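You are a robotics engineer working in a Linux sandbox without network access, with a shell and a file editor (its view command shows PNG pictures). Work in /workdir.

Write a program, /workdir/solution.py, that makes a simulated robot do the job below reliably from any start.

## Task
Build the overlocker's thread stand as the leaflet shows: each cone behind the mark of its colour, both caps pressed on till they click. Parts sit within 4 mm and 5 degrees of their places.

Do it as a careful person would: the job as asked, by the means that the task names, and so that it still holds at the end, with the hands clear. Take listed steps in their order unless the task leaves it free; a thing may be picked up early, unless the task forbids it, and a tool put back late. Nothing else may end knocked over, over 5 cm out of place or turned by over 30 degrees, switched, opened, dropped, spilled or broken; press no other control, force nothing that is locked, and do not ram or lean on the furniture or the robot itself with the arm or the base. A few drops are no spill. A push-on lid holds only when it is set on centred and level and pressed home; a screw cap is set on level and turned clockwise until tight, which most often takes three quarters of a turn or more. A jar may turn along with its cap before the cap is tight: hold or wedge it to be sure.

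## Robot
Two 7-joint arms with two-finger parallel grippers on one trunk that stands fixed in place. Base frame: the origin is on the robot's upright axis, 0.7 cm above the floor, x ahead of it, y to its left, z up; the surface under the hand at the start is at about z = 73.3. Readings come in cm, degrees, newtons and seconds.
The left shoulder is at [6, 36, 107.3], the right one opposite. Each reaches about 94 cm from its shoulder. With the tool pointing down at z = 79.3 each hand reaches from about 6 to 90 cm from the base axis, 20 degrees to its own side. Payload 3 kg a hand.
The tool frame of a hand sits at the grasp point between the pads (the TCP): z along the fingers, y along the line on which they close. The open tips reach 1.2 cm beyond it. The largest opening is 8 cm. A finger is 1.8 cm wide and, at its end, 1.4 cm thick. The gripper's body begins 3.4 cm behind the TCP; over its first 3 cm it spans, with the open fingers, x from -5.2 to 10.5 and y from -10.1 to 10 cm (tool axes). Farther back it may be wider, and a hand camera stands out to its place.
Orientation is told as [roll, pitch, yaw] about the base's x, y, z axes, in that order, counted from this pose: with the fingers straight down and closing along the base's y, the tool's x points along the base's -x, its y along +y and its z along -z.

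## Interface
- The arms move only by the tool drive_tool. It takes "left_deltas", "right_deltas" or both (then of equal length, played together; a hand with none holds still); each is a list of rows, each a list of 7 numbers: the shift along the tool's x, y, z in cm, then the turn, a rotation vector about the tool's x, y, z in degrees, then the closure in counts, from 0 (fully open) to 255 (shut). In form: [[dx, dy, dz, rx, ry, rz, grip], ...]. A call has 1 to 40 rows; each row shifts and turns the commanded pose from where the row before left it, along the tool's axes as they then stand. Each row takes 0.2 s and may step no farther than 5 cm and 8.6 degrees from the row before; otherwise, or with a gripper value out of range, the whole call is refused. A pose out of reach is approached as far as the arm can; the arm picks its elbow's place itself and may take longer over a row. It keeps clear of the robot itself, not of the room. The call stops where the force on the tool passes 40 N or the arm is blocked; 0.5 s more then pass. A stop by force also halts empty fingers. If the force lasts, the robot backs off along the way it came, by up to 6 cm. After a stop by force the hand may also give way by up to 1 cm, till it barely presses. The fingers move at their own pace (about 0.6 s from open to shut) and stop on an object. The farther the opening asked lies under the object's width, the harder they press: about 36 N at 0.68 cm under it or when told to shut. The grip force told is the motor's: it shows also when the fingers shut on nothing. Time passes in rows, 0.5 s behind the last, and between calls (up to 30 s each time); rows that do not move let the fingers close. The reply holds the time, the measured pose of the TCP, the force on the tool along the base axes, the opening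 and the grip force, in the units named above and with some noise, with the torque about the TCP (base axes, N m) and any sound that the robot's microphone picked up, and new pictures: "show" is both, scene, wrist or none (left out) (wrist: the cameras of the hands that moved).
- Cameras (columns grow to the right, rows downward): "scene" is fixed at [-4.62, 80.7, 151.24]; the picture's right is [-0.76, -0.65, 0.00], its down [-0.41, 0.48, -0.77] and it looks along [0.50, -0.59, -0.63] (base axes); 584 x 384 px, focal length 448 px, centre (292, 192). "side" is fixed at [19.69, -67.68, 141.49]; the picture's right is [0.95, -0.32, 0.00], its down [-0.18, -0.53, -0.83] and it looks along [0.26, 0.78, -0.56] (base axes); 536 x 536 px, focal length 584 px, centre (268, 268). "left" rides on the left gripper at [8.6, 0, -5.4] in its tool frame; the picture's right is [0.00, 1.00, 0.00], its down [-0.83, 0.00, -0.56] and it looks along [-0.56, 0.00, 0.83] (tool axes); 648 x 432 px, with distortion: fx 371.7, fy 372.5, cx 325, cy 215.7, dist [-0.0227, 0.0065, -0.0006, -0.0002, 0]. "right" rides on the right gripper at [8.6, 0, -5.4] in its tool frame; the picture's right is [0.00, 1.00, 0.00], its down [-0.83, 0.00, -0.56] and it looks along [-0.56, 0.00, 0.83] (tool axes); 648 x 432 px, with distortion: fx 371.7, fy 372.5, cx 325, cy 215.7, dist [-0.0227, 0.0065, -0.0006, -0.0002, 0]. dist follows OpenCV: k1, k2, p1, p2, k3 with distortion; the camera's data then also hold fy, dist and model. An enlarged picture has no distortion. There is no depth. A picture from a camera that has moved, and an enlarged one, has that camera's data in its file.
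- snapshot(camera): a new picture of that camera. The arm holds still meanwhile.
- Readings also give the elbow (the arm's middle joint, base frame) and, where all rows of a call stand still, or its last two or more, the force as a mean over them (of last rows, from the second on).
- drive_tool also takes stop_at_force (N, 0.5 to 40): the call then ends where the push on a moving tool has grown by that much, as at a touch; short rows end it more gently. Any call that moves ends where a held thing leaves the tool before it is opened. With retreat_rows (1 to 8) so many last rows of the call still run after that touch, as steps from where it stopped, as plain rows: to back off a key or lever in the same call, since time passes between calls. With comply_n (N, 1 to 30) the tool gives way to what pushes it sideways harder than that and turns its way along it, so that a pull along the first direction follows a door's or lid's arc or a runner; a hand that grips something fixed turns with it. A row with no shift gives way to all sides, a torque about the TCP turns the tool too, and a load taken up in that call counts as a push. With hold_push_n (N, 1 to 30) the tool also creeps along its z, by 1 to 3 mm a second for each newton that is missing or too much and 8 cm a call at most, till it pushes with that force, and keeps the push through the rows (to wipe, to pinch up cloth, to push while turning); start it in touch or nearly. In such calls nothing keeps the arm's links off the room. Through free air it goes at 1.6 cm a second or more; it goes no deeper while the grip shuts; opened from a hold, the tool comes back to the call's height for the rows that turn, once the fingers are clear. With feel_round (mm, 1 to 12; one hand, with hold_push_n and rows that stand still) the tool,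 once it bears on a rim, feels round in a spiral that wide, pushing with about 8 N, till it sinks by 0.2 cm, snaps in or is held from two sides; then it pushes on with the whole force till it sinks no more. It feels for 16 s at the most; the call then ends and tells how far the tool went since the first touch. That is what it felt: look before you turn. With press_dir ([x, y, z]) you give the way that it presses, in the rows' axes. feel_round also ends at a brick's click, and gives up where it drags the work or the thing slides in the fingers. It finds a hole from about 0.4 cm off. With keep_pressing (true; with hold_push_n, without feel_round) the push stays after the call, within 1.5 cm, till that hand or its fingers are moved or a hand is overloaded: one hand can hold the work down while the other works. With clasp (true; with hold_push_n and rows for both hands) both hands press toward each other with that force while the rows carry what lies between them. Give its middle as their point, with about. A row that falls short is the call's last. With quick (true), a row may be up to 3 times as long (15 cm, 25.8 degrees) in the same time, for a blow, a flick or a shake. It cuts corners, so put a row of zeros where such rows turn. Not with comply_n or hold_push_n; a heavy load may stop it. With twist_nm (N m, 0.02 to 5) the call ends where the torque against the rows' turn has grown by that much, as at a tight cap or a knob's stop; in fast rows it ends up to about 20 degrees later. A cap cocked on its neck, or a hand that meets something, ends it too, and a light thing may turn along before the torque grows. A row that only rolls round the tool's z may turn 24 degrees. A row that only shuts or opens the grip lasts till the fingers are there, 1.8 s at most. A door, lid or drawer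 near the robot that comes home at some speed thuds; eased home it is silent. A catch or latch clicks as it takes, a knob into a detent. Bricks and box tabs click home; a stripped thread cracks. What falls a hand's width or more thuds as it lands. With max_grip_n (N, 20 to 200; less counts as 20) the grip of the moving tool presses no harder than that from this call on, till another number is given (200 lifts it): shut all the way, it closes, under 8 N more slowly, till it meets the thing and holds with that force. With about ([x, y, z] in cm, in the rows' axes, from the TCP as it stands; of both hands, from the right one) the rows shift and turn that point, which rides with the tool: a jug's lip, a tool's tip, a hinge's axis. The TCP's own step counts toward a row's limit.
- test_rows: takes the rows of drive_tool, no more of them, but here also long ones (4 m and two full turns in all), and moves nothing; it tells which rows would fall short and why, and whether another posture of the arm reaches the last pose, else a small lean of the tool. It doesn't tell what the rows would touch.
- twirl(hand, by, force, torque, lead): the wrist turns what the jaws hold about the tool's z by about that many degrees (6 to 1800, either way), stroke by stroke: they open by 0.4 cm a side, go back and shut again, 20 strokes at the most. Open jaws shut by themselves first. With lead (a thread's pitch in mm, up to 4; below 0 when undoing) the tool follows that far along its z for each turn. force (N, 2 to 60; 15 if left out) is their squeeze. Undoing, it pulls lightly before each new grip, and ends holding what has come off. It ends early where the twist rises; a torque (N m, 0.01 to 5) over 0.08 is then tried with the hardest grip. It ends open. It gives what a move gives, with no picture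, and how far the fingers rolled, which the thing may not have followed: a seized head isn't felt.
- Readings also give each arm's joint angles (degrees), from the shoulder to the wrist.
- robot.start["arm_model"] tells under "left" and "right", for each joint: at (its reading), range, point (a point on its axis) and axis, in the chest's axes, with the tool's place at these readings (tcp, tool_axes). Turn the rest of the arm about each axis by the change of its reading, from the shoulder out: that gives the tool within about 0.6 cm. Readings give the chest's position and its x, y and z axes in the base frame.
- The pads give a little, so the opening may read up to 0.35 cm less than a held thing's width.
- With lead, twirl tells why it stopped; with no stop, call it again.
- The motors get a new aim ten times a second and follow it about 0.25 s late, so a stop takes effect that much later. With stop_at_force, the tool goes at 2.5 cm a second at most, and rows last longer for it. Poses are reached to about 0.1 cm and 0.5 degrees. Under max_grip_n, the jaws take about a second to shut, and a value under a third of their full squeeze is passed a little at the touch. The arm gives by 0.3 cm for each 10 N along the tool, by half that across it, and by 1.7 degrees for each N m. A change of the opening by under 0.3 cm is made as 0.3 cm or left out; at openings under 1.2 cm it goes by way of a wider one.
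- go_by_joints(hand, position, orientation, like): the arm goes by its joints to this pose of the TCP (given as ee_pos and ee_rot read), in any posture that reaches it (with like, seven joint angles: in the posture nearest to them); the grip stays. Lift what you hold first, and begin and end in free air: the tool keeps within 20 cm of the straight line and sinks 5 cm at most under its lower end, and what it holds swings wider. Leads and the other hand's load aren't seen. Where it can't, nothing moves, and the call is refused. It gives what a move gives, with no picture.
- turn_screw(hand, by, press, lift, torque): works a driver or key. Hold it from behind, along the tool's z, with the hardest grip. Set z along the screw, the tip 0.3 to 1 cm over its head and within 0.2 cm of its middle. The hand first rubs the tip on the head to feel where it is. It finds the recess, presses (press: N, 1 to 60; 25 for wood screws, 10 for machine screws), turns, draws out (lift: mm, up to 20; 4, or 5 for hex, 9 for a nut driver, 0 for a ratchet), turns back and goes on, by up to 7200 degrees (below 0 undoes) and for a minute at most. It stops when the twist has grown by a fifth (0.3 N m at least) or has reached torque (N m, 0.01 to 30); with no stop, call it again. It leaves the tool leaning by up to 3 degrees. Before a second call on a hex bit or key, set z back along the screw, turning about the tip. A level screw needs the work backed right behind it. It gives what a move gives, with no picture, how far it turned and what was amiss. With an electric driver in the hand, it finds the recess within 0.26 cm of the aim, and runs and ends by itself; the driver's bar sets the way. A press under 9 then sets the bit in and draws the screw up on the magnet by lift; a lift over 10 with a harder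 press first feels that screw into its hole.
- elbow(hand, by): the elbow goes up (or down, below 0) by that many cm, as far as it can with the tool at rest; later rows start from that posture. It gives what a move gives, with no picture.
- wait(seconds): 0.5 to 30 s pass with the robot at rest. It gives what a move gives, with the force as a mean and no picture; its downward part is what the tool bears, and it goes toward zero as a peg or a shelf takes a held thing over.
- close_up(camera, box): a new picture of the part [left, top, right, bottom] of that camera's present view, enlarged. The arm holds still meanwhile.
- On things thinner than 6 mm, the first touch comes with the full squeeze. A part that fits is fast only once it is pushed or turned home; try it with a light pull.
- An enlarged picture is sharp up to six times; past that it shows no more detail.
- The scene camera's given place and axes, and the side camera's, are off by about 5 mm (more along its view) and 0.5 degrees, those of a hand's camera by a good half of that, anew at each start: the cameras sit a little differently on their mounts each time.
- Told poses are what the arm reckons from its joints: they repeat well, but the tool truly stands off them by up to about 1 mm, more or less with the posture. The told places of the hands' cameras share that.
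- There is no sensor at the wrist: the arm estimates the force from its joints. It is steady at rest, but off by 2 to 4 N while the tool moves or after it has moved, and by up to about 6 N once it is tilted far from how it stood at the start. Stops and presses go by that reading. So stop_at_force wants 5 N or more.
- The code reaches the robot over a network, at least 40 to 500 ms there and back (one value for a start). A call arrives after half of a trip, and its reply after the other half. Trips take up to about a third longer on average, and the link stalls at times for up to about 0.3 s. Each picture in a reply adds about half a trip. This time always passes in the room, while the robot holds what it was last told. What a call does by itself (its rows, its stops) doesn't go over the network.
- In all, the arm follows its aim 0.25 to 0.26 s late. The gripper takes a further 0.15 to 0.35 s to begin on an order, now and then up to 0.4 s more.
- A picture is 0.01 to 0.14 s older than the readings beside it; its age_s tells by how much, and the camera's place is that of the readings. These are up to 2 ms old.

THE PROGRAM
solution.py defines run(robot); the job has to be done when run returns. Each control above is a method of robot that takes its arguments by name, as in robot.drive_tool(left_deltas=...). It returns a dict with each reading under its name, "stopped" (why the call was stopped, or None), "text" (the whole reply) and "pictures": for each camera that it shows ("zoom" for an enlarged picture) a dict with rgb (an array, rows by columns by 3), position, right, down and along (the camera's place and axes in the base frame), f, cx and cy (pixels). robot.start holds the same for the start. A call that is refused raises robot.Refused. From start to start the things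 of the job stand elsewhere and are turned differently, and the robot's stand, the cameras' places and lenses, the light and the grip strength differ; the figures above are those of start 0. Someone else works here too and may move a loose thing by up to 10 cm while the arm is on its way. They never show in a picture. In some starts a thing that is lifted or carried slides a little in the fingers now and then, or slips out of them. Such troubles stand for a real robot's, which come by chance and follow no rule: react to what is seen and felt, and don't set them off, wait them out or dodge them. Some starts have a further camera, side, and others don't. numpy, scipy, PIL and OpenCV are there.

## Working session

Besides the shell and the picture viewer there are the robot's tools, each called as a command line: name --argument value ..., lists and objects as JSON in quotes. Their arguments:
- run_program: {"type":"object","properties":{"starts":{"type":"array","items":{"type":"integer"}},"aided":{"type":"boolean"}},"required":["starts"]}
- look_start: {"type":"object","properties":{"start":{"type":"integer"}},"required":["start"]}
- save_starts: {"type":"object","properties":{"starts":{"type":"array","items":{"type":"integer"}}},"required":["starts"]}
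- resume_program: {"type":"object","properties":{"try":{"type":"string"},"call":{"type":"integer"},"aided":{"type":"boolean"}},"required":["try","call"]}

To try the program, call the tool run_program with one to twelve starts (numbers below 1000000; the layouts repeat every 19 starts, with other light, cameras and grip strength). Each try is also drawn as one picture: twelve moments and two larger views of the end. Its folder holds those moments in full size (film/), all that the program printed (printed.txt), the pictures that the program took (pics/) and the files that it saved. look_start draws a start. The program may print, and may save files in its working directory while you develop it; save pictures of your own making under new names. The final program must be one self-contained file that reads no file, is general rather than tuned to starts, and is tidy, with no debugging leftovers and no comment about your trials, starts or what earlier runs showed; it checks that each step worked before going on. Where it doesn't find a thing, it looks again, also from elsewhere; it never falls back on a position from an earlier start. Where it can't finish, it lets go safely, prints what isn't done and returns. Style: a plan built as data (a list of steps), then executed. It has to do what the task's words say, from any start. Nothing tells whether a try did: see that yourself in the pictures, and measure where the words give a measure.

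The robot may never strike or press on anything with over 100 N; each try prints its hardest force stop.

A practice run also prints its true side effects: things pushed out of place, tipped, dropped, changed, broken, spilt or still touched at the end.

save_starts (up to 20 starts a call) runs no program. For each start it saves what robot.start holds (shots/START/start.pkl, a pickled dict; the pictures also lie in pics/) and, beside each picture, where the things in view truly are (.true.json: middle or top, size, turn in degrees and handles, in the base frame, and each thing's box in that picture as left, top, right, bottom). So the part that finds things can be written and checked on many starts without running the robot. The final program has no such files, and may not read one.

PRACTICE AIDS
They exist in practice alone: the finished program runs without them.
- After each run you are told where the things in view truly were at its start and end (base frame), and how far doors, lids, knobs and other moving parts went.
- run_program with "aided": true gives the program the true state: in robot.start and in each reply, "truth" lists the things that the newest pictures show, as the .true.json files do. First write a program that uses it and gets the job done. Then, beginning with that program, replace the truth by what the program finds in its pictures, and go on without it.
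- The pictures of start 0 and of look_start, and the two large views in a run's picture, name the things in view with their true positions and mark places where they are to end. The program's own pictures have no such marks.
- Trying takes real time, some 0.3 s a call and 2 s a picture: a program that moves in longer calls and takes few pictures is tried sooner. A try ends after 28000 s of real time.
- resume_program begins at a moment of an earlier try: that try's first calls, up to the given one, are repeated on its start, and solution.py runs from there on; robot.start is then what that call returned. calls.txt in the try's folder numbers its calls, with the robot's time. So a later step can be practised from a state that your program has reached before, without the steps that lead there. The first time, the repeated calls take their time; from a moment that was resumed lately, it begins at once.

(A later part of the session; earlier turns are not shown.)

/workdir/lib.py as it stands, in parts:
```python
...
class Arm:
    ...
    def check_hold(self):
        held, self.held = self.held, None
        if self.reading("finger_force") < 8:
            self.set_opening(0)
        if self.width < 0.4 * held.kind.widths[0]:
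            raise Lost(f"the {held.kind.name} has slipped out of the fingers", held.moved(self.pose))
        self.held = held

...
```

```bash
cd /workdir; ./rep.py 012 | sed -E 's/array//; s/has slipped out of the fingers/slipped/; s/ from [0-9]+ to/../' | cut -c1-150
```

```text
== 012_start57 17 done; snaps 2  cpu 152
   DROP at [45.22, 26.18, 86.52]
   !! dish on pin 1: the dish slipped
   examine dish black v49.. 55 (([39.89, 24.95, 73.67]), 0.83, 'tilt 0.0 err [-0.01  0.05 -0.03] truetilt 0')
   DROP at [57.58, 6.24, 92.56]
   !! dish on pin 3: the dish slipped
   examine dish black v105.. 111 (([63.27,  8.08, 73.67]), 0.87, 'tilt 0.0 err [ 0.07 -0.02 -0.03] truetilt 0')
   DROP at [51.53, 41.67, 97.08]
   !! yellow cone: the cone slipped
   examine cone yellow v220.. 226 (([46.24, 46.92, 75.53]), 0.81, 'tilt 92.7 err [-0.06  0.02  0.03] truetilt 94')
   !! yellow cone: the cone isn't where it was
   examine cone blue v230.. 236 (([51.55, 59.41, 75.45]), 0.78, 'tilt 92.8 err [ 0.05  0.01 -0.05] truetilt 94')
   !! yellow cone: the cone is put down on a free spot
   examine cone yellow v250.. 257 (([35.4 , 22.26, 75.42]), 0.81, 'tilt 94.0 err [ 0.1  -0.04 -0.08] truetilt 94')
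   !! yellow cone: the cone is put down on a free spot
   examine cone yellow v273.. 279 (([37.11, 22.09, 78.32]), 0.87, 'tilt 0.0 err [ 0.01 -0.01  0.02] truetilt 0')
      #300 735.0 r9  [32.07, 40.8, 97.67] [0.2, -12.3, 69.5] F [1.5, 0.3, -1.0] w 8.0 0.0 q [40, 68, 67, 58, -63, 72, 23]  {'right hand out of reach, 
      #302 736.8 r9  [31.99, 40.85, 97.69] [0.3, -12.3, 69.5] F [1.4, 0.6, -0.3] w 6.9 0.1 q [40, 68, 67, 58, -63, 72, 23]  {'right hand out of reach,
      #303 737.6 r9  [31.98, 40.85, 97.69] [0.3, -12.3, 69.5] F [1.3, 0.7, -0.3] w 6.9 0.1 q [40, 68, 67, 58, -63, 72, 23]  {'right hand out of reach,
      #304 738.5 r9  [31.98, 40.85, 97.69] [0.3, -12.3, 69.5] F [1.4, 0.7, -0.3] w 6.9 0.0 q [40, 68, 67, 58, -63, 72, 23]  {'right hand out of reach,
   !! green cone: the right arm doesn't get to its pose
   examine cone green v310.. 316 (([31.41, 41.32, 78.32]), 0.72, 'tilt 0.0 err [0.01 0.02 0.02] truetilt 0')
      #319 791.6 r9  [32.41, 41.15, 97.51] [0.3, -12.1, 69.5] F [2.6, 0.2, -0.2] w 8.0 0.0 q [40, 72, 72, 55, -69, 75, 22]  {'right hand out of reach,
      #321 793.4 r8  [32.38, 41.1, 97.46] [0.4, -12.2, 69.5] F [1.3, 1.4, 0.4] w 6.9 0.0 q [40, 72, 72, 56, -69, 75, 22]  {'right hand out of reach, a
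      #322 794.3 r8  [32.38, 41.1, 97.47] [0.4, -12.2, 69.5] F [1.4, 1.2, 0.4] w 6.9 0.1 q [40, 72, 72, 56, -69, 75, 22]  {'right hand out of reach, a
      #323 795.2 r8  [32.38, 41.1, 97.46] [0.4, -12.2, 69.5] F [1.4, 1.5, 0.4] w 6.9 0.1 q [40, 72, 72, 56, -69, 75, 22]  {'right hand out of reach, a
   !! green cone: the right arm doesn't get to its pose
   examine cone green v329.. 335 (([31.41, 41.3 , 78.32]), 0.76, 'tilt 0.0 err [ 0.01 -0.    0.02] truetilt 0')
      #338 848.8 r9  [32.43, 41.29, 97.26] [0.2, -12.0, 69.3] F [2.5, 0.8, -0.6] w 8.0 0.0 q [40, 73, 74, 54, -71, 76, 23]  {'right hand out of reach,
      #340 850.5 r8  [32.46, 41.27, 97.27] [0.2, -12.1, 69.3] F [2.5, 0.9, -0.6] w 6.9 0.2 q [40, 73, 74, 54, -71, 76, 23]  {'right hand out of reach,
      #341 851.4 r8  [32.46, 41.27, 97.27] [0.2, -12.1, 69.3] F [2.5, 0.8, -0.3] w 6.9 0.0 q [40, 73, 74, 54, -71, 76, 23]  {'right hand out of reach,
      #342 852.3 r8  [32.46, 41.27, 97.27] [0.2, -12.1, 69.3] F [2.4, 0.9, -0.6] w 6.9 0.1 q [40, 73, 74, 54, -71, 76, 23]  {'right hand out of reach,
      #343 853.2 r8  [32.46, 41.27, 97.27] [0.2, -12.1, 69.3] F [2.6, 0.8, -0.5] w 6.9 0.1 q [40, 73, 74, 54, -71, 76, 23]  {'right hand out of reach,
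   !! green cone: the right arm doesn't get to its pose
   examine cone green v349.. 355 (([31.42, 41.29, 78.32]), 0.81, 'tilt 0.0 err [ 0.02 -0.01  0.02] truetilt 0')
   !! red cone: the cone slipped
   examine cone red v387.. 393 (([38.26, 54.11, 78.32]), 0.93, 'tilt 0.0 err [-0.04  0.01  0.02] truetilt 0')
   !! blue cone: the cone is put down on a free spot
   examine cone blue v426.. 432 (([39.23,  6.72, 78.32]), 0.87, 'tilt 0.0 err [0.03 0.02 0.02] truetilt 0')
   DROP at [57.43, 31.34, 94.44]
   !! guide rail: the rail slipped
   examine rail cream v508.. 514 None
   examine rail cream v508.. 520 (([46.23, 25.54, 75.35]), 0.76, 'tilt 26.6 err [ 0.03  0.04 -0.05] truetilt 152')
   !! guide rail: the rail is put down on a free spot
   examine rail cream v536.. 542 (([37.35, 18.65, 74.28]), 0.94, 'tilt 4.8 err [ 0.05  0.05 -0.02] truetilt 176')
== 012_start58 4 done; snaps 0 1 cpu 28
   DROP at [58.15, 21.82, 87.53]
   !! dish on pin 1: the dish slipped
   DROP at [62.43, 10.12, 89.59]
   !! dish on pin 2: the dish slipped
   examine dish black v63.. 70 (([62.78,  8.98, 76.03]), 0.81, 'tilt 0.0 err [-0.02 -0.02  0.03] truetilt 0')
   DROP at [66.75, 8.85, 84.85]
   !! adapter on pin 1: the adapter slipped
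   examine adapter white v133.. 140 (([65.96, 10.06, 75.5 ]), 0.89, 'tilt 95.0 err [0.06 0.06 0.  ] truetilt 96')
   !! adapter on pin 1: the adapter is pushed into the open
   examine adapter white v148.. 154 (([65.1 ,  9.89, 75.49]), 0.93, 'tilt 94.9 err [ 0.1  -0.01 -0.01] truetilt 95')
   !! adapter on pin 1: no hand gets at the adapter
   examine adapter white v156.. 162 (([65.09,  9.9 , 75.45]), 0.96, 'tilt 95.0 err [ 0.09  0.   -0.05] truetilt 95')
   !! adapter on pin 1: no hand gets at the adapter
   examine adapter white v164.. 170 (([65.1 ,  9.9 , 75.45]), 0.96, 'tilt 95.1 err [ 0.1  -0.   -0.05] truetilt 95')
   !! adapter on pin 1: no hand gets at the adapter
   examine adapter white v172.. 178 (([65.09,  9.9 , 75.5 ]), 0.96, 'tilt 95.0 err [ 0.09 -0.   -0.  ] truetilt 95')
   !! adapter on pin 1: no hand gets at the adapter
   examine adapter white v180.. 186 (([65.09,  9.9 , 75.48]), 0.95, 'tilt 94.9 err [ 0.09 -0.   -0.02] truetilt 95')
   !! adapter on pin 1: no hand gets at the adapter
   examine adapter white v188.. 194 (([65.1 ,  9.89, 75.44]), 0.95, 'tilt 95.0 err [ 0.1  -0.01 -0.06] truetilt 95')
   !! adapter on pin 1: no hand gets at the adapter
   examine adapter white v196.. 202 (([65.1 ,  9.89, 75.45]), 0.96, 'tilt 94.9 err [ 0.1  -0.01 -0.05] truetilt 95')
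   !! adapter on pin 1: no hand gets at the adapter
   examine adapter white v204.. 210 (([65.1 ,  9.9 , 75.49]), 0.95, 'tilt 95.1 err [ 0.1  -0.   -0.01] truetilt 95')
   !! adapter on pin 1: no hand gets at the adapter
   !! Not done: adapter on pin 1, adapter on pin 2, adapter on pin 3, adapter on pin 4, yellow cone, green cone, red cone, blue cone, left mast, right
== 012_start59 12 done; snaps 0 t cpu 99
   DROP at [57.3, 17.86, 90.06]
   !! dish on pin 3: the dish slipped
   examine dish black v91.. 97 (([67.3 ,  6.97, 75.13]), 0.84, 'tilt 0.0 err [-0.   -0.03  0.03] truetilt 0')
   DROP at [69.81, -18.33, 90.03]
   !! dish on pin 4: the dish slipped
   examine dish black v127.. 133 (([ 70.82, -18.18,  75.13]), 0.84, 'tilt 0.0 err [0.02 0.02 0.03] truetilt 0')
   !! dish on pin 4: the dish slipped
   examine dish black v145.. 151 (([ 70.87, -18.1 ,  75.13]), 0.85, 'tilt 0.0 err [-0.03  0.    0.03] truetilt 0')
   DROP at [57.66, 25.42, 91.36]
   !! adapter on pin 2: the adapter slipped
   examine adapter white v205.. 211 (([54.25, 21.26, 77.47]), 0.99, 'tilt 95.5 err [-0.05 -0.04  0.07] truetilt 96')
   !! adapter on pin 2: the adapter is pushed into the open
   examine adapter white v221.. 227 (([52.78, 17.28, 77.38]), 0.94, 'tilt 95.2 err [-0.02 -0.02 -0.02] truetilt 95')
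   !! adapter on pin 2: the adapter is put down on a free spot
   examine adapter white v241.. 247 (([42.48, 13.43, 75.99]), 0.89, 'tilt 95.5 err [-0.02  0.03 -0.01] truetilt 96')
   !! adapter on pin 2: the adapter is put down on a free spot
   examine adapter white v261.. 267 (([43.11, 14.31, 76.13]), 0.63, 'tilt 0.0 err [0.01 0.01 0.03] truetilt 0')
   DROP at [57.31, 17.74, 89.79]
   !! adapter on pin 3: the adapter slipped
   DROP at [64.44, 4.69, 94.22]
   !! left mast: the mast slipped
   examine mast steel v400.. 406 None
   examine mast steel v400.. 413 (([66.92, 13.92, 75.21]), 0.82, 'tilt 90.1 err [0.02 0.02 0.11] truetilt 90')
   !! left mast: no hand gets at the mast
   examine mast steel v423.. 429 (([66.88, 13.86, 75.26]), 0.79, 'tilt 88.0 err [-0.02 -0.04  0.16] truetilt 90')
   !! left mast: no hand gets at the mast
   examine mast steel v439.. 445 (([66.91, 13.88, 75.19]), 0.8, 'tilt 89.3 err [ 0.01 -0.02  0.09] truetilt 90')
   !! left mast: no hand gets at the mast
   examine mast steel v455.. 461 (([66.84, 13.84, 75.59]), 0.8, 'tilt 92.3 err [-0.06 -0.06  0.49] truetilt 90')
   !! left mast: no hand gets at the mast
   examine mast steel v471.. 477 (([66.88, 13.89, 75.32]), 0.8, 'tilt 88.7 err [-0.02 -0.01  0.22] truetilt 90')
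   !! left mast: no hand gets at the mast
   examine mast steel v487.. 493 (([66.92, 13.89, 75.21]), 0.78, 'tilt 88.2 err [ 0.02 -0.01  0.11] truetilt 90')
   !! left mast: no hand gets at the mast
      #494 1357.0 l21  [62.68, -3.17, 105.51] [-0.8, 1.8, 15.5] F [-0.1, 1.3, -0.5] w 7.98 0.0 q [164, -64, -93, 80, -62, 92, 79]  {'left hand out of 
   examine mast steel v503.. 509 (([66.83, 13.85, 75.73]), 0.76, 'tilt 91.5 err [-0.07 -0.05  0.63] truetilt 90')
   !! left mast: no hand gets at the mast
      #510 1427.3 l21  [62.68, -3.16, 105.51] [-0.8, 1.7, 15.3] F [-0.8, 2.7, -0.2] w 7.98 0.0 q [164, -65, -91, 80, -64, 93, 80]  {'left hand out of 
   examine mast steel v519.. 525 (([66.79, 13.83, 75.92]), 0.74, 'tilt 90.9 err [-0.11 -0.07  0.82] truetilt 90')
   !! left mast: no hand gets at the mast
      #526 1497.4 l21  [62.78, -3.08, 105.56] [-0.6, 2.2, 15.2] F [-0.7, 2.1, -0.1] w 7.98 0.0 q [164, -66, -90, 79, -65, 94, 79]  {'left hand out of 
   examine mast steel v535.. 541 (([66.83, 13.87, 75.67]), 0.77, 'tilt 92.7 err [-0.07 -0.03  0.57] truetilt 90')
   !! left mast: no hand gets at the mast
   !! Not done: left mast, right mast, guide rail, left cap, right cap
== 012_start60 11 done; snaps 0 e cpu 90
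   DROP at [59.31, -1.98, 89.21]
   !! dish on pin 3: the dish slipped
   examine dish black v83.. 90 (([ 59.93, -25.6 ,  74.29]), 0.82, 'tilt 178.6 err [ 0.03  0.   -0.01] truetilt 180')
   !! dish on pin 3: the dish is put down on a free spot
   examine dish black v105.. 111 (([48.95, -0.1 , 74.29]), 0.75, 'tilt 0.0 err [-0.05  0.   -0.01] truetilt 0')
   DROP at [57.67, 7.13, 87.15]
   !! dish on pin 4: the dish slipped
   examine dish black v148.. 154 (([59.86,  4.95, 75.69]), 0.74, 'tilt 0.0 err [-0.04  0.05 -0.01] truetilt 0')
   DROP at [53.24, -9.55, 82.45]
   !! adapter on pin 4: the adapter slipped
   examine adapter white v235.. 241 (([ 61.02, -12.91,  75.23]), 0.96, 'tilt 178.5 err [ 0.52  0.09 -0.57] truetilt 160')
   !! adapter on pin 4: the adapter is put down on a free spot
   examine adapter white v255.. 261 (([46.29,  1.19, 75.29]), 0.66, 'tilt 0.0 err [ 0.09 -0.01 -0.01] truetilt 0')
   DROP at [51.12, 54.28, 85.56]
   !! yellow cone: the cone slipped
   examine cone yellow v291.. 297 (([50.28, 55.77, 78.94]), 0.87, 'tilt 0.0 err [-0.02  0.07 -0.06] truetilt 0')
   DROP at [57.2, 34.82, 99.69]
   !! blue cone: the cone slipped
   examine cone blue v361.. 367 (([68.98, 32.86, 76.  ]), 0.71, 'tilt 92.3 err [ 0.08  0.06 -0.2 ] truetilt 94')
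   !! blue cone: the cone is pushed into the open
   examine cone blue v375.. 381 (([69.5 , 28.87, 75.88]), 0.72, 'tilt 93.1 err [ 0.1  -0.03 -0.22] truetilt 94')
   !! blue cone: no hand gets at the cone
   examine cone blue v383.. 389 (([69.51, 28.87, 75.84]), 0.75, 'tilt 92.2 err [ 0.11 -0.03 -0.26] truetilt 94')
   !! blue cone: no hand gets at the cone
   examine cone blue v391.. 397 (([69.5 , 28.87, 75.84]), 0.72, 'tilt 92.8 err [ 0.1  -0.03 -0.26] truetilt 94')
   !! blue cone: no hand gets at the cone
   examine cone blue v399.. 405 (([69.49, 28.9 , 75.89]), 0.73, 'tilt 93.0 err [ 0.09 -0.   -0.21] truetilt 94')
   !! blue cone: no hand gets at the cone
   examine cone blue v407.. 413 (([69.48, 28.9 , 75.94]), 0.75, 'tilt 93.5 err [ 0.08 -0.   -0.16] truetilt 94')
   !! blue cone: no hand gets at the cone
   examine cone blue v415.. 421 (([69.48, 28.88, 75.93]), 0.73, 'tilt 93.4 err [ 0.08 -0.02 -0.17] truetilt 94')
   !! blue cone: no hand gets at the cone
   examine cone blue v423.. 429 (([69.47, 28.9 , 75.93]), 0.72, 'tilt 93.4 err [ 0.07 -0.   -0.17] truetilt 94')
   !! blue cone: no hand gets at the cone
   examine cone blue v431.. 437 (([69.5 , 28.88, 75.89]), 0.71, 'tilt 92.2 err [ 0.1  -0.02 -0.21] truetilt 94')
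   !! blue cone: no hand gets at the cone
   !! Not done: blue cone, left mast, right mast, guide rail, left cap, right cap
== 012_start61 11 done; snaps 0 e cpu 68
   DROP at [64.36, 4.02, 82.75]
   !! dish on pin 3: the dish slipped
   examine dish black v84.. 90 (([64.33,  2.53, 73.9 ]), 0.96, 'tilt 0.0 err [-0.07  0.03 -0.  ] truetilt 0')
   DROP at [86.69, -14.25, 88.84]
   !! dish on pin 4: the dish slipped
   examine dish black v123.. 127 (([ 86.81, -14.25,  73.9 ]), 0.8, 'tilt 0.0 err [ 0.01  0.05 -0.  ] truetilt 0')
   DROP at [53.88, 32.82, 84.01]
   !! adapter on pin 1: the adapter slipped
   examine adapter white v156.. 162 (([52.84, 33.55, 74.9 ]), 0.75, 'tilt 0.0 err [ 0.04  0.05 -0.  ] truetilt 0')
   DROP at [56.41, 25.68, 84.17]
   !! adapter on pin 2: the adapter slipped
   examine adapter white v192.. 198 (([56.16, 26.14, 74.9 ]), 0.72, 'tilt 0.0 err [-0.04  0.04 -0.  ] truetilt 0')
   DROP at [44.76, 55.55, 85.32]
   !! red cone: the cone slipped
   examine cone red v296.. 302 (([43.28, 56.63, 78.55]), 0.94, 'tilt 0.0 err [-0.02  0.03  0.05] truetilt 0')
   DROP at [66.57, 21.47, 99.37]
   !! blue cone: the cone slipped
   examine cone blue v330.. 336 (([74.36, 26.88, 77.83]), 0.76, 'tilt 97.1 err [-0.04 -0.02  0.03] truetilt 97')
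   !! blue cone: no hand gets at the cone
   examine cone blue v338.. 344 (([74.38, 26.88, 77.79]), 0.78, 'tilt 97.5 err [-0.02 -0.02 -0.01] truetilt 97')
   !! blue cone: no hand gets at the cone
   examine cone blue v346.. 352 (([74.36, 26.89, 77.78]), 0.76, 'tilt 96.9 err [-0.04 -0.01 -0.02] truetilt 97')
   !! blue cone: no hand gets at the cone
   examine cone blue v354.. 360 (([74.37, 26.88, 77.79]), 0.76, 'tilt 97.1 err [-0.03 -0.02 -0.01] truetilt 97')
   !! blue cone: no hand gets at the cone
   examine cone blue v362.. 368 (([74.38, 26.89, 77.81]), 0.78, 'tilt 97.6 err [-0.02 -0.01  0.01] truetilt 97')
   !! blue cone: no hand gets at the cone
   examine cone blue v370.. 376 (([74.38, 26.88, 77.8 ]), 0.79, 'tilt 97.4 err [-0.02 -0.02 -0.  ] truetilt 97')
   !! blue cone: no hand gets at the cone
   examine cone blue v378.. 384 (([74.35, 26.88, 77.83]), 0.77, 'tilt 96.9 err [-0.05 -0.02  0.03] truetilt 97')
   !! blue cone: no hand gets at the cone
   examine cone blue v386.. 392 (([74.38, 26.89, 77.82]), 0.78, 'tilt 97.8 err [-0.02 -0.01  0.02] truetilt 97')
   !! blue cone: no hand gets at the cone
   examine cone blue v394.. 400 (([74.37, 26.89, 77.83]), 0.77, 'tilt 97.3 err [-0.03 -0.01  0.03] truetilt 97')
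   !! blue cone: no hand gets at the cone
   !! Not done: blue cone, left mast, right mast, guide rail, left cap, right cap
== 012_start62 13 done; snaps 0  cpu 176
   DROP at [42.07, 3.03, 81.84]
   !! adapter on pin 3: the adapter slipped
< truncated lines 197-206 >
...ne cone green v292.. 298 (([39.77, 23.52, 75.5 ]), 0.74, 'tilt 93.3 err [-0.13  0.02 -0.  ] truetilt 94')
      #300 678.5 r40  [39.03, 23.23, 96.91] [-1.1, 49.4, 152.3] F [-0.7, -1.3, -0.3] w 8.02 0.1 q [54, 37, 24, 89, -63, 82, -53]  {'right hand out of 
      #303 680.6 r11  [38.81, 23.39, 93.94] [-1.2, 49.4, 152.7] F [-0.9, -2.9, -1.3] w 6.92 0.0 q [54, 39, 24, 89, -65, 81, -51]  {'right hand out of 
      #304 681.5 r10  [38.82, 23.38, 93.96] [-1.2, 49.4, 152.7] F [-0.8, -2.7, -0.9] w 6.92 0.0 q [54, 39, 24, 89, -65, 81, -51]  {'right hand out of 
      #305 682.3 r10  [38.82, 23.38, 93.95] [-1.2, 49.4, 152.7] F [-0.4, -2.4, -0.9] w 6.92 0.1 q [54, 39, 24, 89, -65, 81, -51]  {'right hand out of 
      #306 683.2 r10  [38.82, 23.38, 93.95] [-1.2, 49.4, 152.7] F [-0.6, -2.7, -1.1] w 6.92 0.0 q [54, 39, 24, 89, -65, 81, -51]  {'right hand out of 
   !! green cone: the right arm doesn't get to its pose
   examine cone green v311.. 317 (([39.74, 23.52, 75.44]), 0.77, 'tilt 93.8 err [-0.16  0.02 -0.06] truetilt 94')
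      #319 731.6 r40  [39.44, 22.86, 96.55] [-0.6, 49.2, 152.0] F [-1.0, -0.7, -0.1] w 8.02 0.1 q [42, 42, 40, 88, -72, 89, -50]  {'right hand out of 
      #322 734.0 r11  [39.42, 22.85, 96.6] [-0.8, 49.1, 152.4] F [-1.4, -0.6, -0.1] w 6.92 0.0 q [42, 42, 41, 89, -72, 89, -51]  {'right hand out of r
      #323 734.8 r11  [39.42, 22.85, 96.6] [-0.8, 49.1, 152.4] F [-1.6, -0.5, 0.0] w 6.92 0.0 q [42, 42, 41, 89, -72, 89, -51]  {'right hand out of re
      #324 735.7 r11  [39.42, 22.85, 96.6] [-0.8, 49.1, 152.4] F [-1.4, -0.5, 0.0] w 6.92 0.1 q [42, 42, 41, 89, -72, 89, -51]  {'right hand out of re
      #325 736.5 r11  [39.42, 22.85, 96.6] [-0.8, 49.1, 152.4] F [-1.5, -0.6, 0.0] w 6.92 0.0 q [42, 42, 41, 89, -72, 89, -51]  {'right hand out of re
   !! green cone: the right arm doesn't get to its pose
   examine cone green v330.. 336 (([39.76, 23.52, 75.47]), 0.78, 'tilt 93.7 err [-0.14  0.02 -0.03] truetilt 94')
      #338 784.4 r40  [40.3, 22.59, 97.19] [-1.6, 48.7, 150.5] F [-2.3, -3.0, -4.1] w 8.02 0.1 q [42, 41, 39, 88, -71, 88, -51]  {'right hand out of r
      #341 786.8 r11  [40.32, 22.56, 97.19] [-1.6, 48.6, 150.4] F [-2.4, -3.0, -3.8] w 6.92 0.1 q [42, 41, 39, 88, -71, 88, -51]  {'right hand out of 
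      #342 787.6 r11  [40.32, 22.56, 97.2] [-1.6, 48.6, 150.4] F [-2.2, -3.0, -4.1] w 6.92 0.0 q [42, 41, 39, 88, -71, 88, -51]  {'right hand out of r
      #343 788.5 r11  [40.32, 22.56, 97.19] [-1.6, 48.6, 150.4] F [-2.4, -2.9, -4.1] w 6.92 0.0 q [42, 41, 39, 88, -71, 88, -51]  {'right hand out of 
      #344 789.3 r11  [40.33, 22.56, 97.2] [-1.6, 48.6, 150.4] F [-2.1, -2.9, -3.9] w 6.92 0.0 q [42, 41, 39, 88, -71, 88, -51]  {'right hand out of r
   !! green cone: the right arm doesn't get to its pose
   examine cone green v349.. 355 (([39.76, 23.51, 75.48]), 0.8, 'tilt 93.6 err [-0.14  0.01 -0.02] truetilt 94')
      #357 837.2 r40  [40.6, 21.67, 97.01] [-2.1, 48.6, 149.1] F [-3.3, -3.3, -0.1] w 8.02 0.1 q [42, 39, 38, 90, -70, 87, -50]  {'right hand out of r
      #360 839.6 r11  [40.62, 21.65, 97.02] [-2.1, 48.6, 149.1] F [-3.3, -3.4, -0.1] w 6.92 0.0 q [42, 39, 38, 90, -70, 87, -50]  {'right hand out of 
      #361 840.5 r11  [40.62, 21.66, 97.02] [-2.1, 48.6, 149.1] F [-3.4, -3.5, -0.1] w 6.92 0.1 q [42, 39, 38, 90, -70, 87, -50]  {'right hand out of 
      #362 841.3 r11  [40.62, 21.66, 97.02] [-2.1, 48.6, 149.1] F [-3.0, -3.2, 0.0] w 6.92 0.1 q [42, 39, 38, 90, -70, 87, -50]  {'right hand out of r
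      #363 842.1 r11  [40.62, 21.66, 97.02] [-2.1, 48.6, 149.1] F [-3.3, -3.4, -0.1] w 6.92 0.2 q [42, 39, 38, 90, -70, 87, -50]  {'right hand out of 
   !! green cone: the right arm doesn't get to its pose
   examine cone green v368.. 374 (([39.76, 23.53, 75.48]), 0.79, 'tilt 93.8 err [-0.14  0.03 -0.02] truetilt 94')
   !! green cone: the cone is put down on a free spot
   examine cone green v389.. 395 (([41.1 , 17.13, 75.45]), 0.8, 'tilt 94.3 err [-0.1   0.03 -0.05] truetilt 94')
   !! green cone: the cone is put down on a free spot
   examine cone green v409.. 415 (([43.58, 18.02, 75.41]), 0.71, 'tilt 93.2 err [-0.12  0.02 -0.09] truetilt 94')
   !! green cone: the cone is put down on a free spot
   examine cone green v429.. 435 (([39.59,  9.26, 75.5 ]), 0.73, 'tilt 93.8 err [-0.01 -0.04 -0.  ] truetilt 94')
   !! green cone: the cone is put down on a free spot
   examine cone green v451.. 457 (([42.21, 16.13, 78.31]), 0.89, 'tilt 0.0 err [-0.09  0.03  0.01] truetilt 0')
   DROP at [56.87, 33.41, 99.01]
   !! red cone: the cone slipped
   examine cone red v486.. 492 (([65.35, 63.06, 75.25]), 0.67, 'tilt 95.2 err [-0.05 -0.24 -0.25] truetilt 94')
   !! red cone: the cone isn't where it was
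      #499 1232.9 l16  [69.08, 62.87, 90.59] [1.2, 23.5, -1.0] F [0.7, 1.7, 2.7] w 8.02 0.0 q [-164, -85, 91, 60, 67, 107, -48]  {'left hand out of re
   examine cone red v496.. 502 (([65.36, 63.21, 75.35]), 0.87, 'tilt 93.2 err [-0.04 -0.09 -0.15] truetilt 94')
   !! red cone: the cone is put down on a free spot
   examine cone red v517.. 523 (([42.08, 14.28, 78.31]), 0.93, 'tilt 0.0 err [-0.02 -0.02  0.01] truetilt 0')
   DROP at [62.85, 17.73, 104.7]
   !! left mast: the mast slipped
   examine mast steel v579.. 585 None
   examine mast steel v579.. 591 None
   examine mast steel v593.. 599 None
   examine mast steel v601.. 607 None
   examine mast steel v601.. 611 None
   examine mast steel v613.. 619 None
   examine mast steel v613.. 625 None
   examine mast steel v627.. 633 None
   examine mast steel v627.. 639 None
   examine mast steel v641.. 647 None
   examine mast steel v641.. 653 None
   examine mast steel v695.. 701 None
   examine mast steel v695.. 707 None
   examine mast steel v709.. 715 None
   examine mast steel v709.. 721 (([63.25, 29.37, 74.07]), 0.67, 'tilt 92.2 err [-0.15 -0.03  0.37] truetilt 90')
   DROP at [62.06, 10.55, 92.99]
   !! right mast: the mast slipped
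   examine mast steel v740.. 746 None
   examine mast steel v740.. 752 None
   examine mast steel v740.. 758 None
   examine mast steel v760.. 767 None
   examine mast steel v760.. 772 None
   examine mast steel v774.. 780 None
   examine mast steel v774.. 787 None
   examine mast steel v774.. 793 None
   examine mast steel v795.. 801 None
   examine mast steel v795.. 807 (([57.36, 12.2 , 75.04]), 0.52, 'tilt 90.2 err [-0.04 -0.2  -0.06] truetilt 90')
   !! right mast: the mast is pushed into the open
   examine mast steel v822.. 828 (([57.51, 11.77, 75.1 ]), 0.53, 'tilt 88.6 err [ 0.01 -0.23 -0.  ] truetilt 90')
   !! right mast: the mast is pushed into the open
   examine mast steel v844.. 850 None
   examine mast steel v844.. 856 None
   examine mast steel v858.. 864 None
   examine mast steel v858.. 870 None
   examine mast steel v858.. 876 None
   examine mast steel v878.. 884 None
   examine mast steel v878.. 890 None
   examine mast steel v878.. 896 None
   examine mast steel v900.. 906 None
   examine mast steel v908.. 914 None
   examine mast steel v908.. 920 None
   examine mast steel v940.. 946 None
   examine mast steel v940.. 952 None
   examine mast steel v940.. 958 None
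   examine mast steel v960.. 966 (([57.43, 11.84, 75.05]), 0.53, 'tilt 89.9 err [-0.07 -0.16 -0.05] truetilt 90')
   !! right mast: the mast is pushed into the open
   examine mast steel v982.. 988 None
   examine mast steel v982.. 994 None
   examine mast steel v996.. 1002 None
   examine mast steel v996.. 1008 None
   examine mast steel v996.. 1014 None
   examine mast steel v1016.. 1022 None
   examine mast steel v1016.. 1028 None
   examine mast steel v1032.. 1038 None
   examine mast steel v1032.. 1044 None
   examine mast steel v1032.. 1048 None
   examine mast steel v1050.. 1056 None
   examine mast steel v1050.. 1062 None
   examine mast steel v1082.. 1088 None
   examine mast steel v1082.. 1094 (([57.6 , 11.81, 75.03]), 0.52, 'tilt 91.7 err [ 0.1  -0.19 -0.07] truetilt 90')
   !! right mast: the mast is pushed into the open
      #1108 2819.9 r14  [59.81, 4.7, 102.08] [-0.1, 8.1, -20.3] F [-1.1, -3.1, -1.0] w 7.94 0.1 q [164, -66, -93, 83, -58, 90, 86]  {'right hand out o
      #1112 2824.8 r10  [50.52, 9.87, 99.41] [1.4, 0.4, 10.0] F [-0.3, -3.2, -2.8] w 7.94 0.0 q [164, -66, -91, 99, -66, 84, 71]  {'right hand out of 
   examine mast steel v1109.. 1115 None
      #1118 2838.8 r16  [56.03, 3.58, 100.62] [3.5, 19.5, 9.1] F [-0.4, -2.0, -2.6] w 7.94 0.1 q [164, -70, -92, 82, -52, 99, 59]  {'right hand out of
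      #1120 2842.2 r17  [52.79, 8.24, 100.4] [-2.2, 6.3, -49.5] F [-0.7, -0.7, 1.1] w 7.94 0.1 q [164, -52, -103, 97, -46, 75, 119]  {'right hand out 
   examine mast steel v1109.. 1121 None
   examine mast steel v1109.. 1125 None
      #1128 2857.0 r8  [59.49, 2.67, 107.93] [-0.1, 4.6, 62.3] F [-0.7, -1.8, -2.0] w 7.94 0.1 q [164, -58, -92, 82, -58, 97, 3]  {'right hand out of 
   examine mast steel v1127.. 1134 None
   examine mast steel v1127.. 1140 None
   examine mast steel v1127.. 1146 None
   examine mast steel v1127.. 1152 None
   examine mast steel v1154.. 1160 None
   examine mast steel v1154.. 1166 None
   examine mast steel v1170.. 1176 None
   examine mast steel v1170.. 1182 None
   examine mast steel v1170.. 1186 None
   examine mast steel v1188.. 1194 None
      #1200 3027.2 r16  [49.15, 4.7, 115.88] [0.3, 24.9, -4.2] F [-0.7, -3.0, -0.3] w 7.94 0.1 q [164, -50, -93, 79, -26, 104, 71]  {'right hand out o
   examine mast steel v1199.. 1206 (([61.35, 11.53, 75.01]), 0.55, 'tilt 83.1 err [ 0.05 -0.07  0.01] truetilt 81')
   !! right mast: no hand gets at the mast
      #1214 3095.1 r14  [58.72, 5.21, 101.95] [-0.5, 8.4, -20.0] F [1.0, -4.5, -0.2] w 7.94 0.0 q [164, -70, -90, 84, -62, 93, 88]  {'right hand out o
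      #1218 3100.4 r14  [52.27, 9.7, 99.49] [3.8, 4.0, 2.8] F [-0.4, -1.4, -1.8] w 7.94 0.0 q [164, -69, -90, 95, -65, 85, 76]  {'right hand out of re
   examine mast steel v1215.. 1221 None
      #1224 3114.1 r16  [55.82, 3.84, 100.55] [3.9, 19.5, 9.5] F [2.7, -2.0, 0.7] w 7.94 0.0 q [164, -69, -93, 83, -50, 97, 58]  {'right hand out of r
      #1226 3117.4 r17  [52.55, 8.56, 100.31] [-2.3, 6.7, -48.3] F [1.9, -3.2, 1.3] w 7.94 0.1 q [164, -54, -101, 96, -48, 76, 119]  {'right hand out 
   examine mast steel v1215.. 1227 None
   examine mast steel v1215.. 1231 None
   examine mast steel v1234.. 1240 None
   examine mast steel v1234.. 1246 None
   examine mast steel v1234.. 1252 None
   examine mast steel v1254.. 1260 None
   examine mast steel v1254.. 1266 None
   examine mast steel v1270.. 1276 None
   examine mast steel v1270.. 1282 None
   examine mast steel v1270.. 1288 None
   examine mast steel v1290.. 1296 None
   examine mast steel v1290.. 1302 None
   examine mast steel v1290.. 1308 None
   examine mast steel v1328.. 1334 None
   examine mast steel v1328.. 1340 None
   examine mast steel v1342.. 1348 None
   examine mast steel v1342.. 1354 None
   examine mast steel v1342.. 1360 None
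   examine mast steel v1342.. 1366 (([61.43, 11.53, 75.03]), 0.56, 'tilt 82.5 err [ 0.13 -0.07  0.03] truetilt 81')
   !! right mast: no hand gets at the mast
      #1374 3490.1 r14  [58.43, 5.28, 101.97] [-0.6, 8.4, -18.9] F [-0.4, -3.2, 0.7] w 7.94 0.1 q [164, -69, -90, 84, -61, 93, 87]  {'right hand out o
      #1376 3491.6 r10  [58.34, 5.36, 101.9] [-0.3, 8.2, -18.1] F [0.6, -3.4, 0.2] w 7.94 0.1 q [164, -70, -90, 84, -62, 93, 87]  {'right hand out of 
      #1378 3493.2 r8  [58.33, 5.39, 101.88] [-0.3, 8.2, -18.0] F [0.9, -3.4, 0.5] w 7.94 0.0 q [164, -70, -90, 84, -62, 93, 87]  {'right hand out of 
      #1380 3494.7 r8  [58.28, 5.44, 101.89] [-0.3, 8.2, -18.1] F [1.6, -3.7, 1.0] w 7.94 0.1 q [164, -69, -91, 84, -61, 92, 87]  {'right hand out of 
   examine mast steel v1375.. 1381 (([59.83, 10.78, 81.2 ]), 0.66, 'tilt 135.9 err [-1.47 -0.82  6.2 ] truetilt 81')
      #1382 3507.2 r11  [58.43, 5.57, 101.33] [0.2, 9.1, -18.4] F [1.3, -1.9, 1.2] w 7.94 0.0 q [164, -71, -90, 84, -62, 92, 87]  {'right hand out of 
      #1384 3508.8 r12  [58.84, 5.6, 100.45] [0.8, 10.1, -18.4] F [0.7, -1.2, -0.2] w 2.7 0.1 q [164, -73, -89, 84, -63, 92, 87]  {'right hand out of 
      #1385 3509.6 r12  [58.99, 5.61, 100.14] [0.8, 10.2, -18.4] F [0.5, -1.0, 0.3] w 2.7 0.1 q [164, -73, -90, 84, -63, 92, 87]  {'right hand out of 
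      #1386 3510.4 r12  [59.14, 5.62, 99.86] [1.2, 9.9, -18.3] F [-0.5, -1.4, 0.5] w 2.7 0.1 q [164, -73, -90, 84, -63, 91, 86]  {'right hand out of r
      #1387 3511.3 r11  [59.12, 5.58, 99.65] [1.2, 9.9, -18.3] F [-0.1, -2.1, 0.8] w 2.7 0.1 q [164, -73, -90, 84, -63, 91, 87]  {'right hand out of r
   !! right mast: the right arm doesn't get to its pose
      #1388 3512.1 r4  [59.25, 5.46, 100.61] [1.2, 9.9, -18.8] F [0.4, -3.6, 0.2] w 2.7 0.1 q [164, -69, -93, 84, -59, 89, 86]  {'right hand out of re
   examine mast steel v1398.. 1404 (([61.51, 11.53, 75.23]), 0.58, 'tilt 80.3 err [ 0.21 -0.07  0.23] truetilt 81')
   !! right mast: no hand gets at the mast
      #1412 3599.9 r14  [58.75, 5.0, 101.85] [-1.1, 8.6, -20.2] F [0.7, -3.4, -1.6] w 8.02 0.1 q [164, -67, -93, 84, -58, 91, 87]  {'right hand out of
      #1416 3605.3 r14  [52.64, 9.59, 99.52] [3.8, 4.0, 2.0] F [1.2, -2.6, 0.8] w 8.02 0.1 q [164, -69, -91, 95, -64, 85, 76]  {'right hand out of rea
   examine mast steel v1413.. 1419 None
      #1422 3619.2 r16  [55.88, 3.72, 100.57] [3.7, 20.1, 7.3] F [-1.2, -2.9, -0.2] w 8.02 0.1 q [164, -70, -92, 82, -51, 98, 60]  {'right hand out of
      #1424 3622.5 r17  [52.39, 8.41, 100.34] [-2.7, 6.5, -48.9] F [1.7, -2.6, 1.3] w 8.02 0.0 q [164, -53, -102, 97, -46, 75, 119]  {'right hand out 
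   examine mast steel v1413.. 1425 None
   examine mast steel v1413.. 1429 None
   examine mast steel v1432.. 1438 None
   examine mast steel v1432.. 1444 None
   examine mast steel v1432.. 1450 None
   examine mast steel v1452.. 1458 None
   examine mast steel v1452.. 1464 None
   examine mast steel v1468.. 1474 None
   examine mast steel v1468.. 1480 None
   examine mast steel v1482.. 1488 None
   examine mast steel v1482.. 1494 None
   examine mast steel v1482.. 1500 None
      #1506 3813.9 r16  [49.26, 4.77, 116.19] [0.7, 24.5, -3.3] F [0.1, -2.1, 0.3] w 8.02 0.1 q [164, -50, -93, 78, -26, 104, 70]  {'right hand out of
   examine mast steel v1505.. 1512 None
   examine mast steel v1528.. 1534 None
   examine mast steel v1528.. 1540 None
   examine mast steel v1542.. 1548 None
   examine mast steel v1542.. 1554 None
   examine mast steel v1542.. 1560 None
   examine mast steel v1542.. 1566 None
   examine mast steel v1542.. 1572 None
   examine mast steel v1574.. 1580 None
      #1590 4013.3 r16  [50.96, 7.61, 100.38] [0.9, 5.0, 51.9] F [1.0, -2.5, 0.3] w 8.02 0.0 q [164, -67, -90, 96, -64, 92, 28]  {'right hand out of r
      #1592 4016.9 r22  [52.44, 10.47, 100.68] [5.0, 6.7, -16.6] F [-2.0, -3.5, 0.5] w 8.02 0.0 q [164, -70, -89, 95, -64, 84, 95]  {'right hand out o
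   examine mast steel v1587.. 1593 None
   !! right mast: no mast is to be seen
   !! Not done: right mast, guide rail, left cap, right cap
```

```bash
cd /workdir && ls && wc -l src/*.py
```

```text
an1.py
arm0.py
base.py
build.py
cal0.py
cal1.pkl
cal1.py
cands.pkl
col.py
cov.py
ed.py
leaf.py
lib.py
lst.py
meas.py
mont.py
off.py
old
pics
rep.py
runs
shots
solution.py
src
src_dev
start0
t1.py
t10.py
t11.py
t12.py
t13.py
t14.py
t15.py
t16.py
t17.py
t18.py
t19.py
t2.py
t20.py
t21.py
t22.py
t23.py
t24.py
t25.py
t3.py
t4.py
t5.py
t6.py
t7.py
t8.py
t9.py
v
   19 src/0_head.py
   91 src/1_geometry.py
  263 src/2_pictures.py
  115 src/3_things.py
  250 src/4_finding.py
  257 src/5_arm.py
  192 src/6_room.py
   34 src/7_plan.py
  591 src/8_job.py
 1812 total
```

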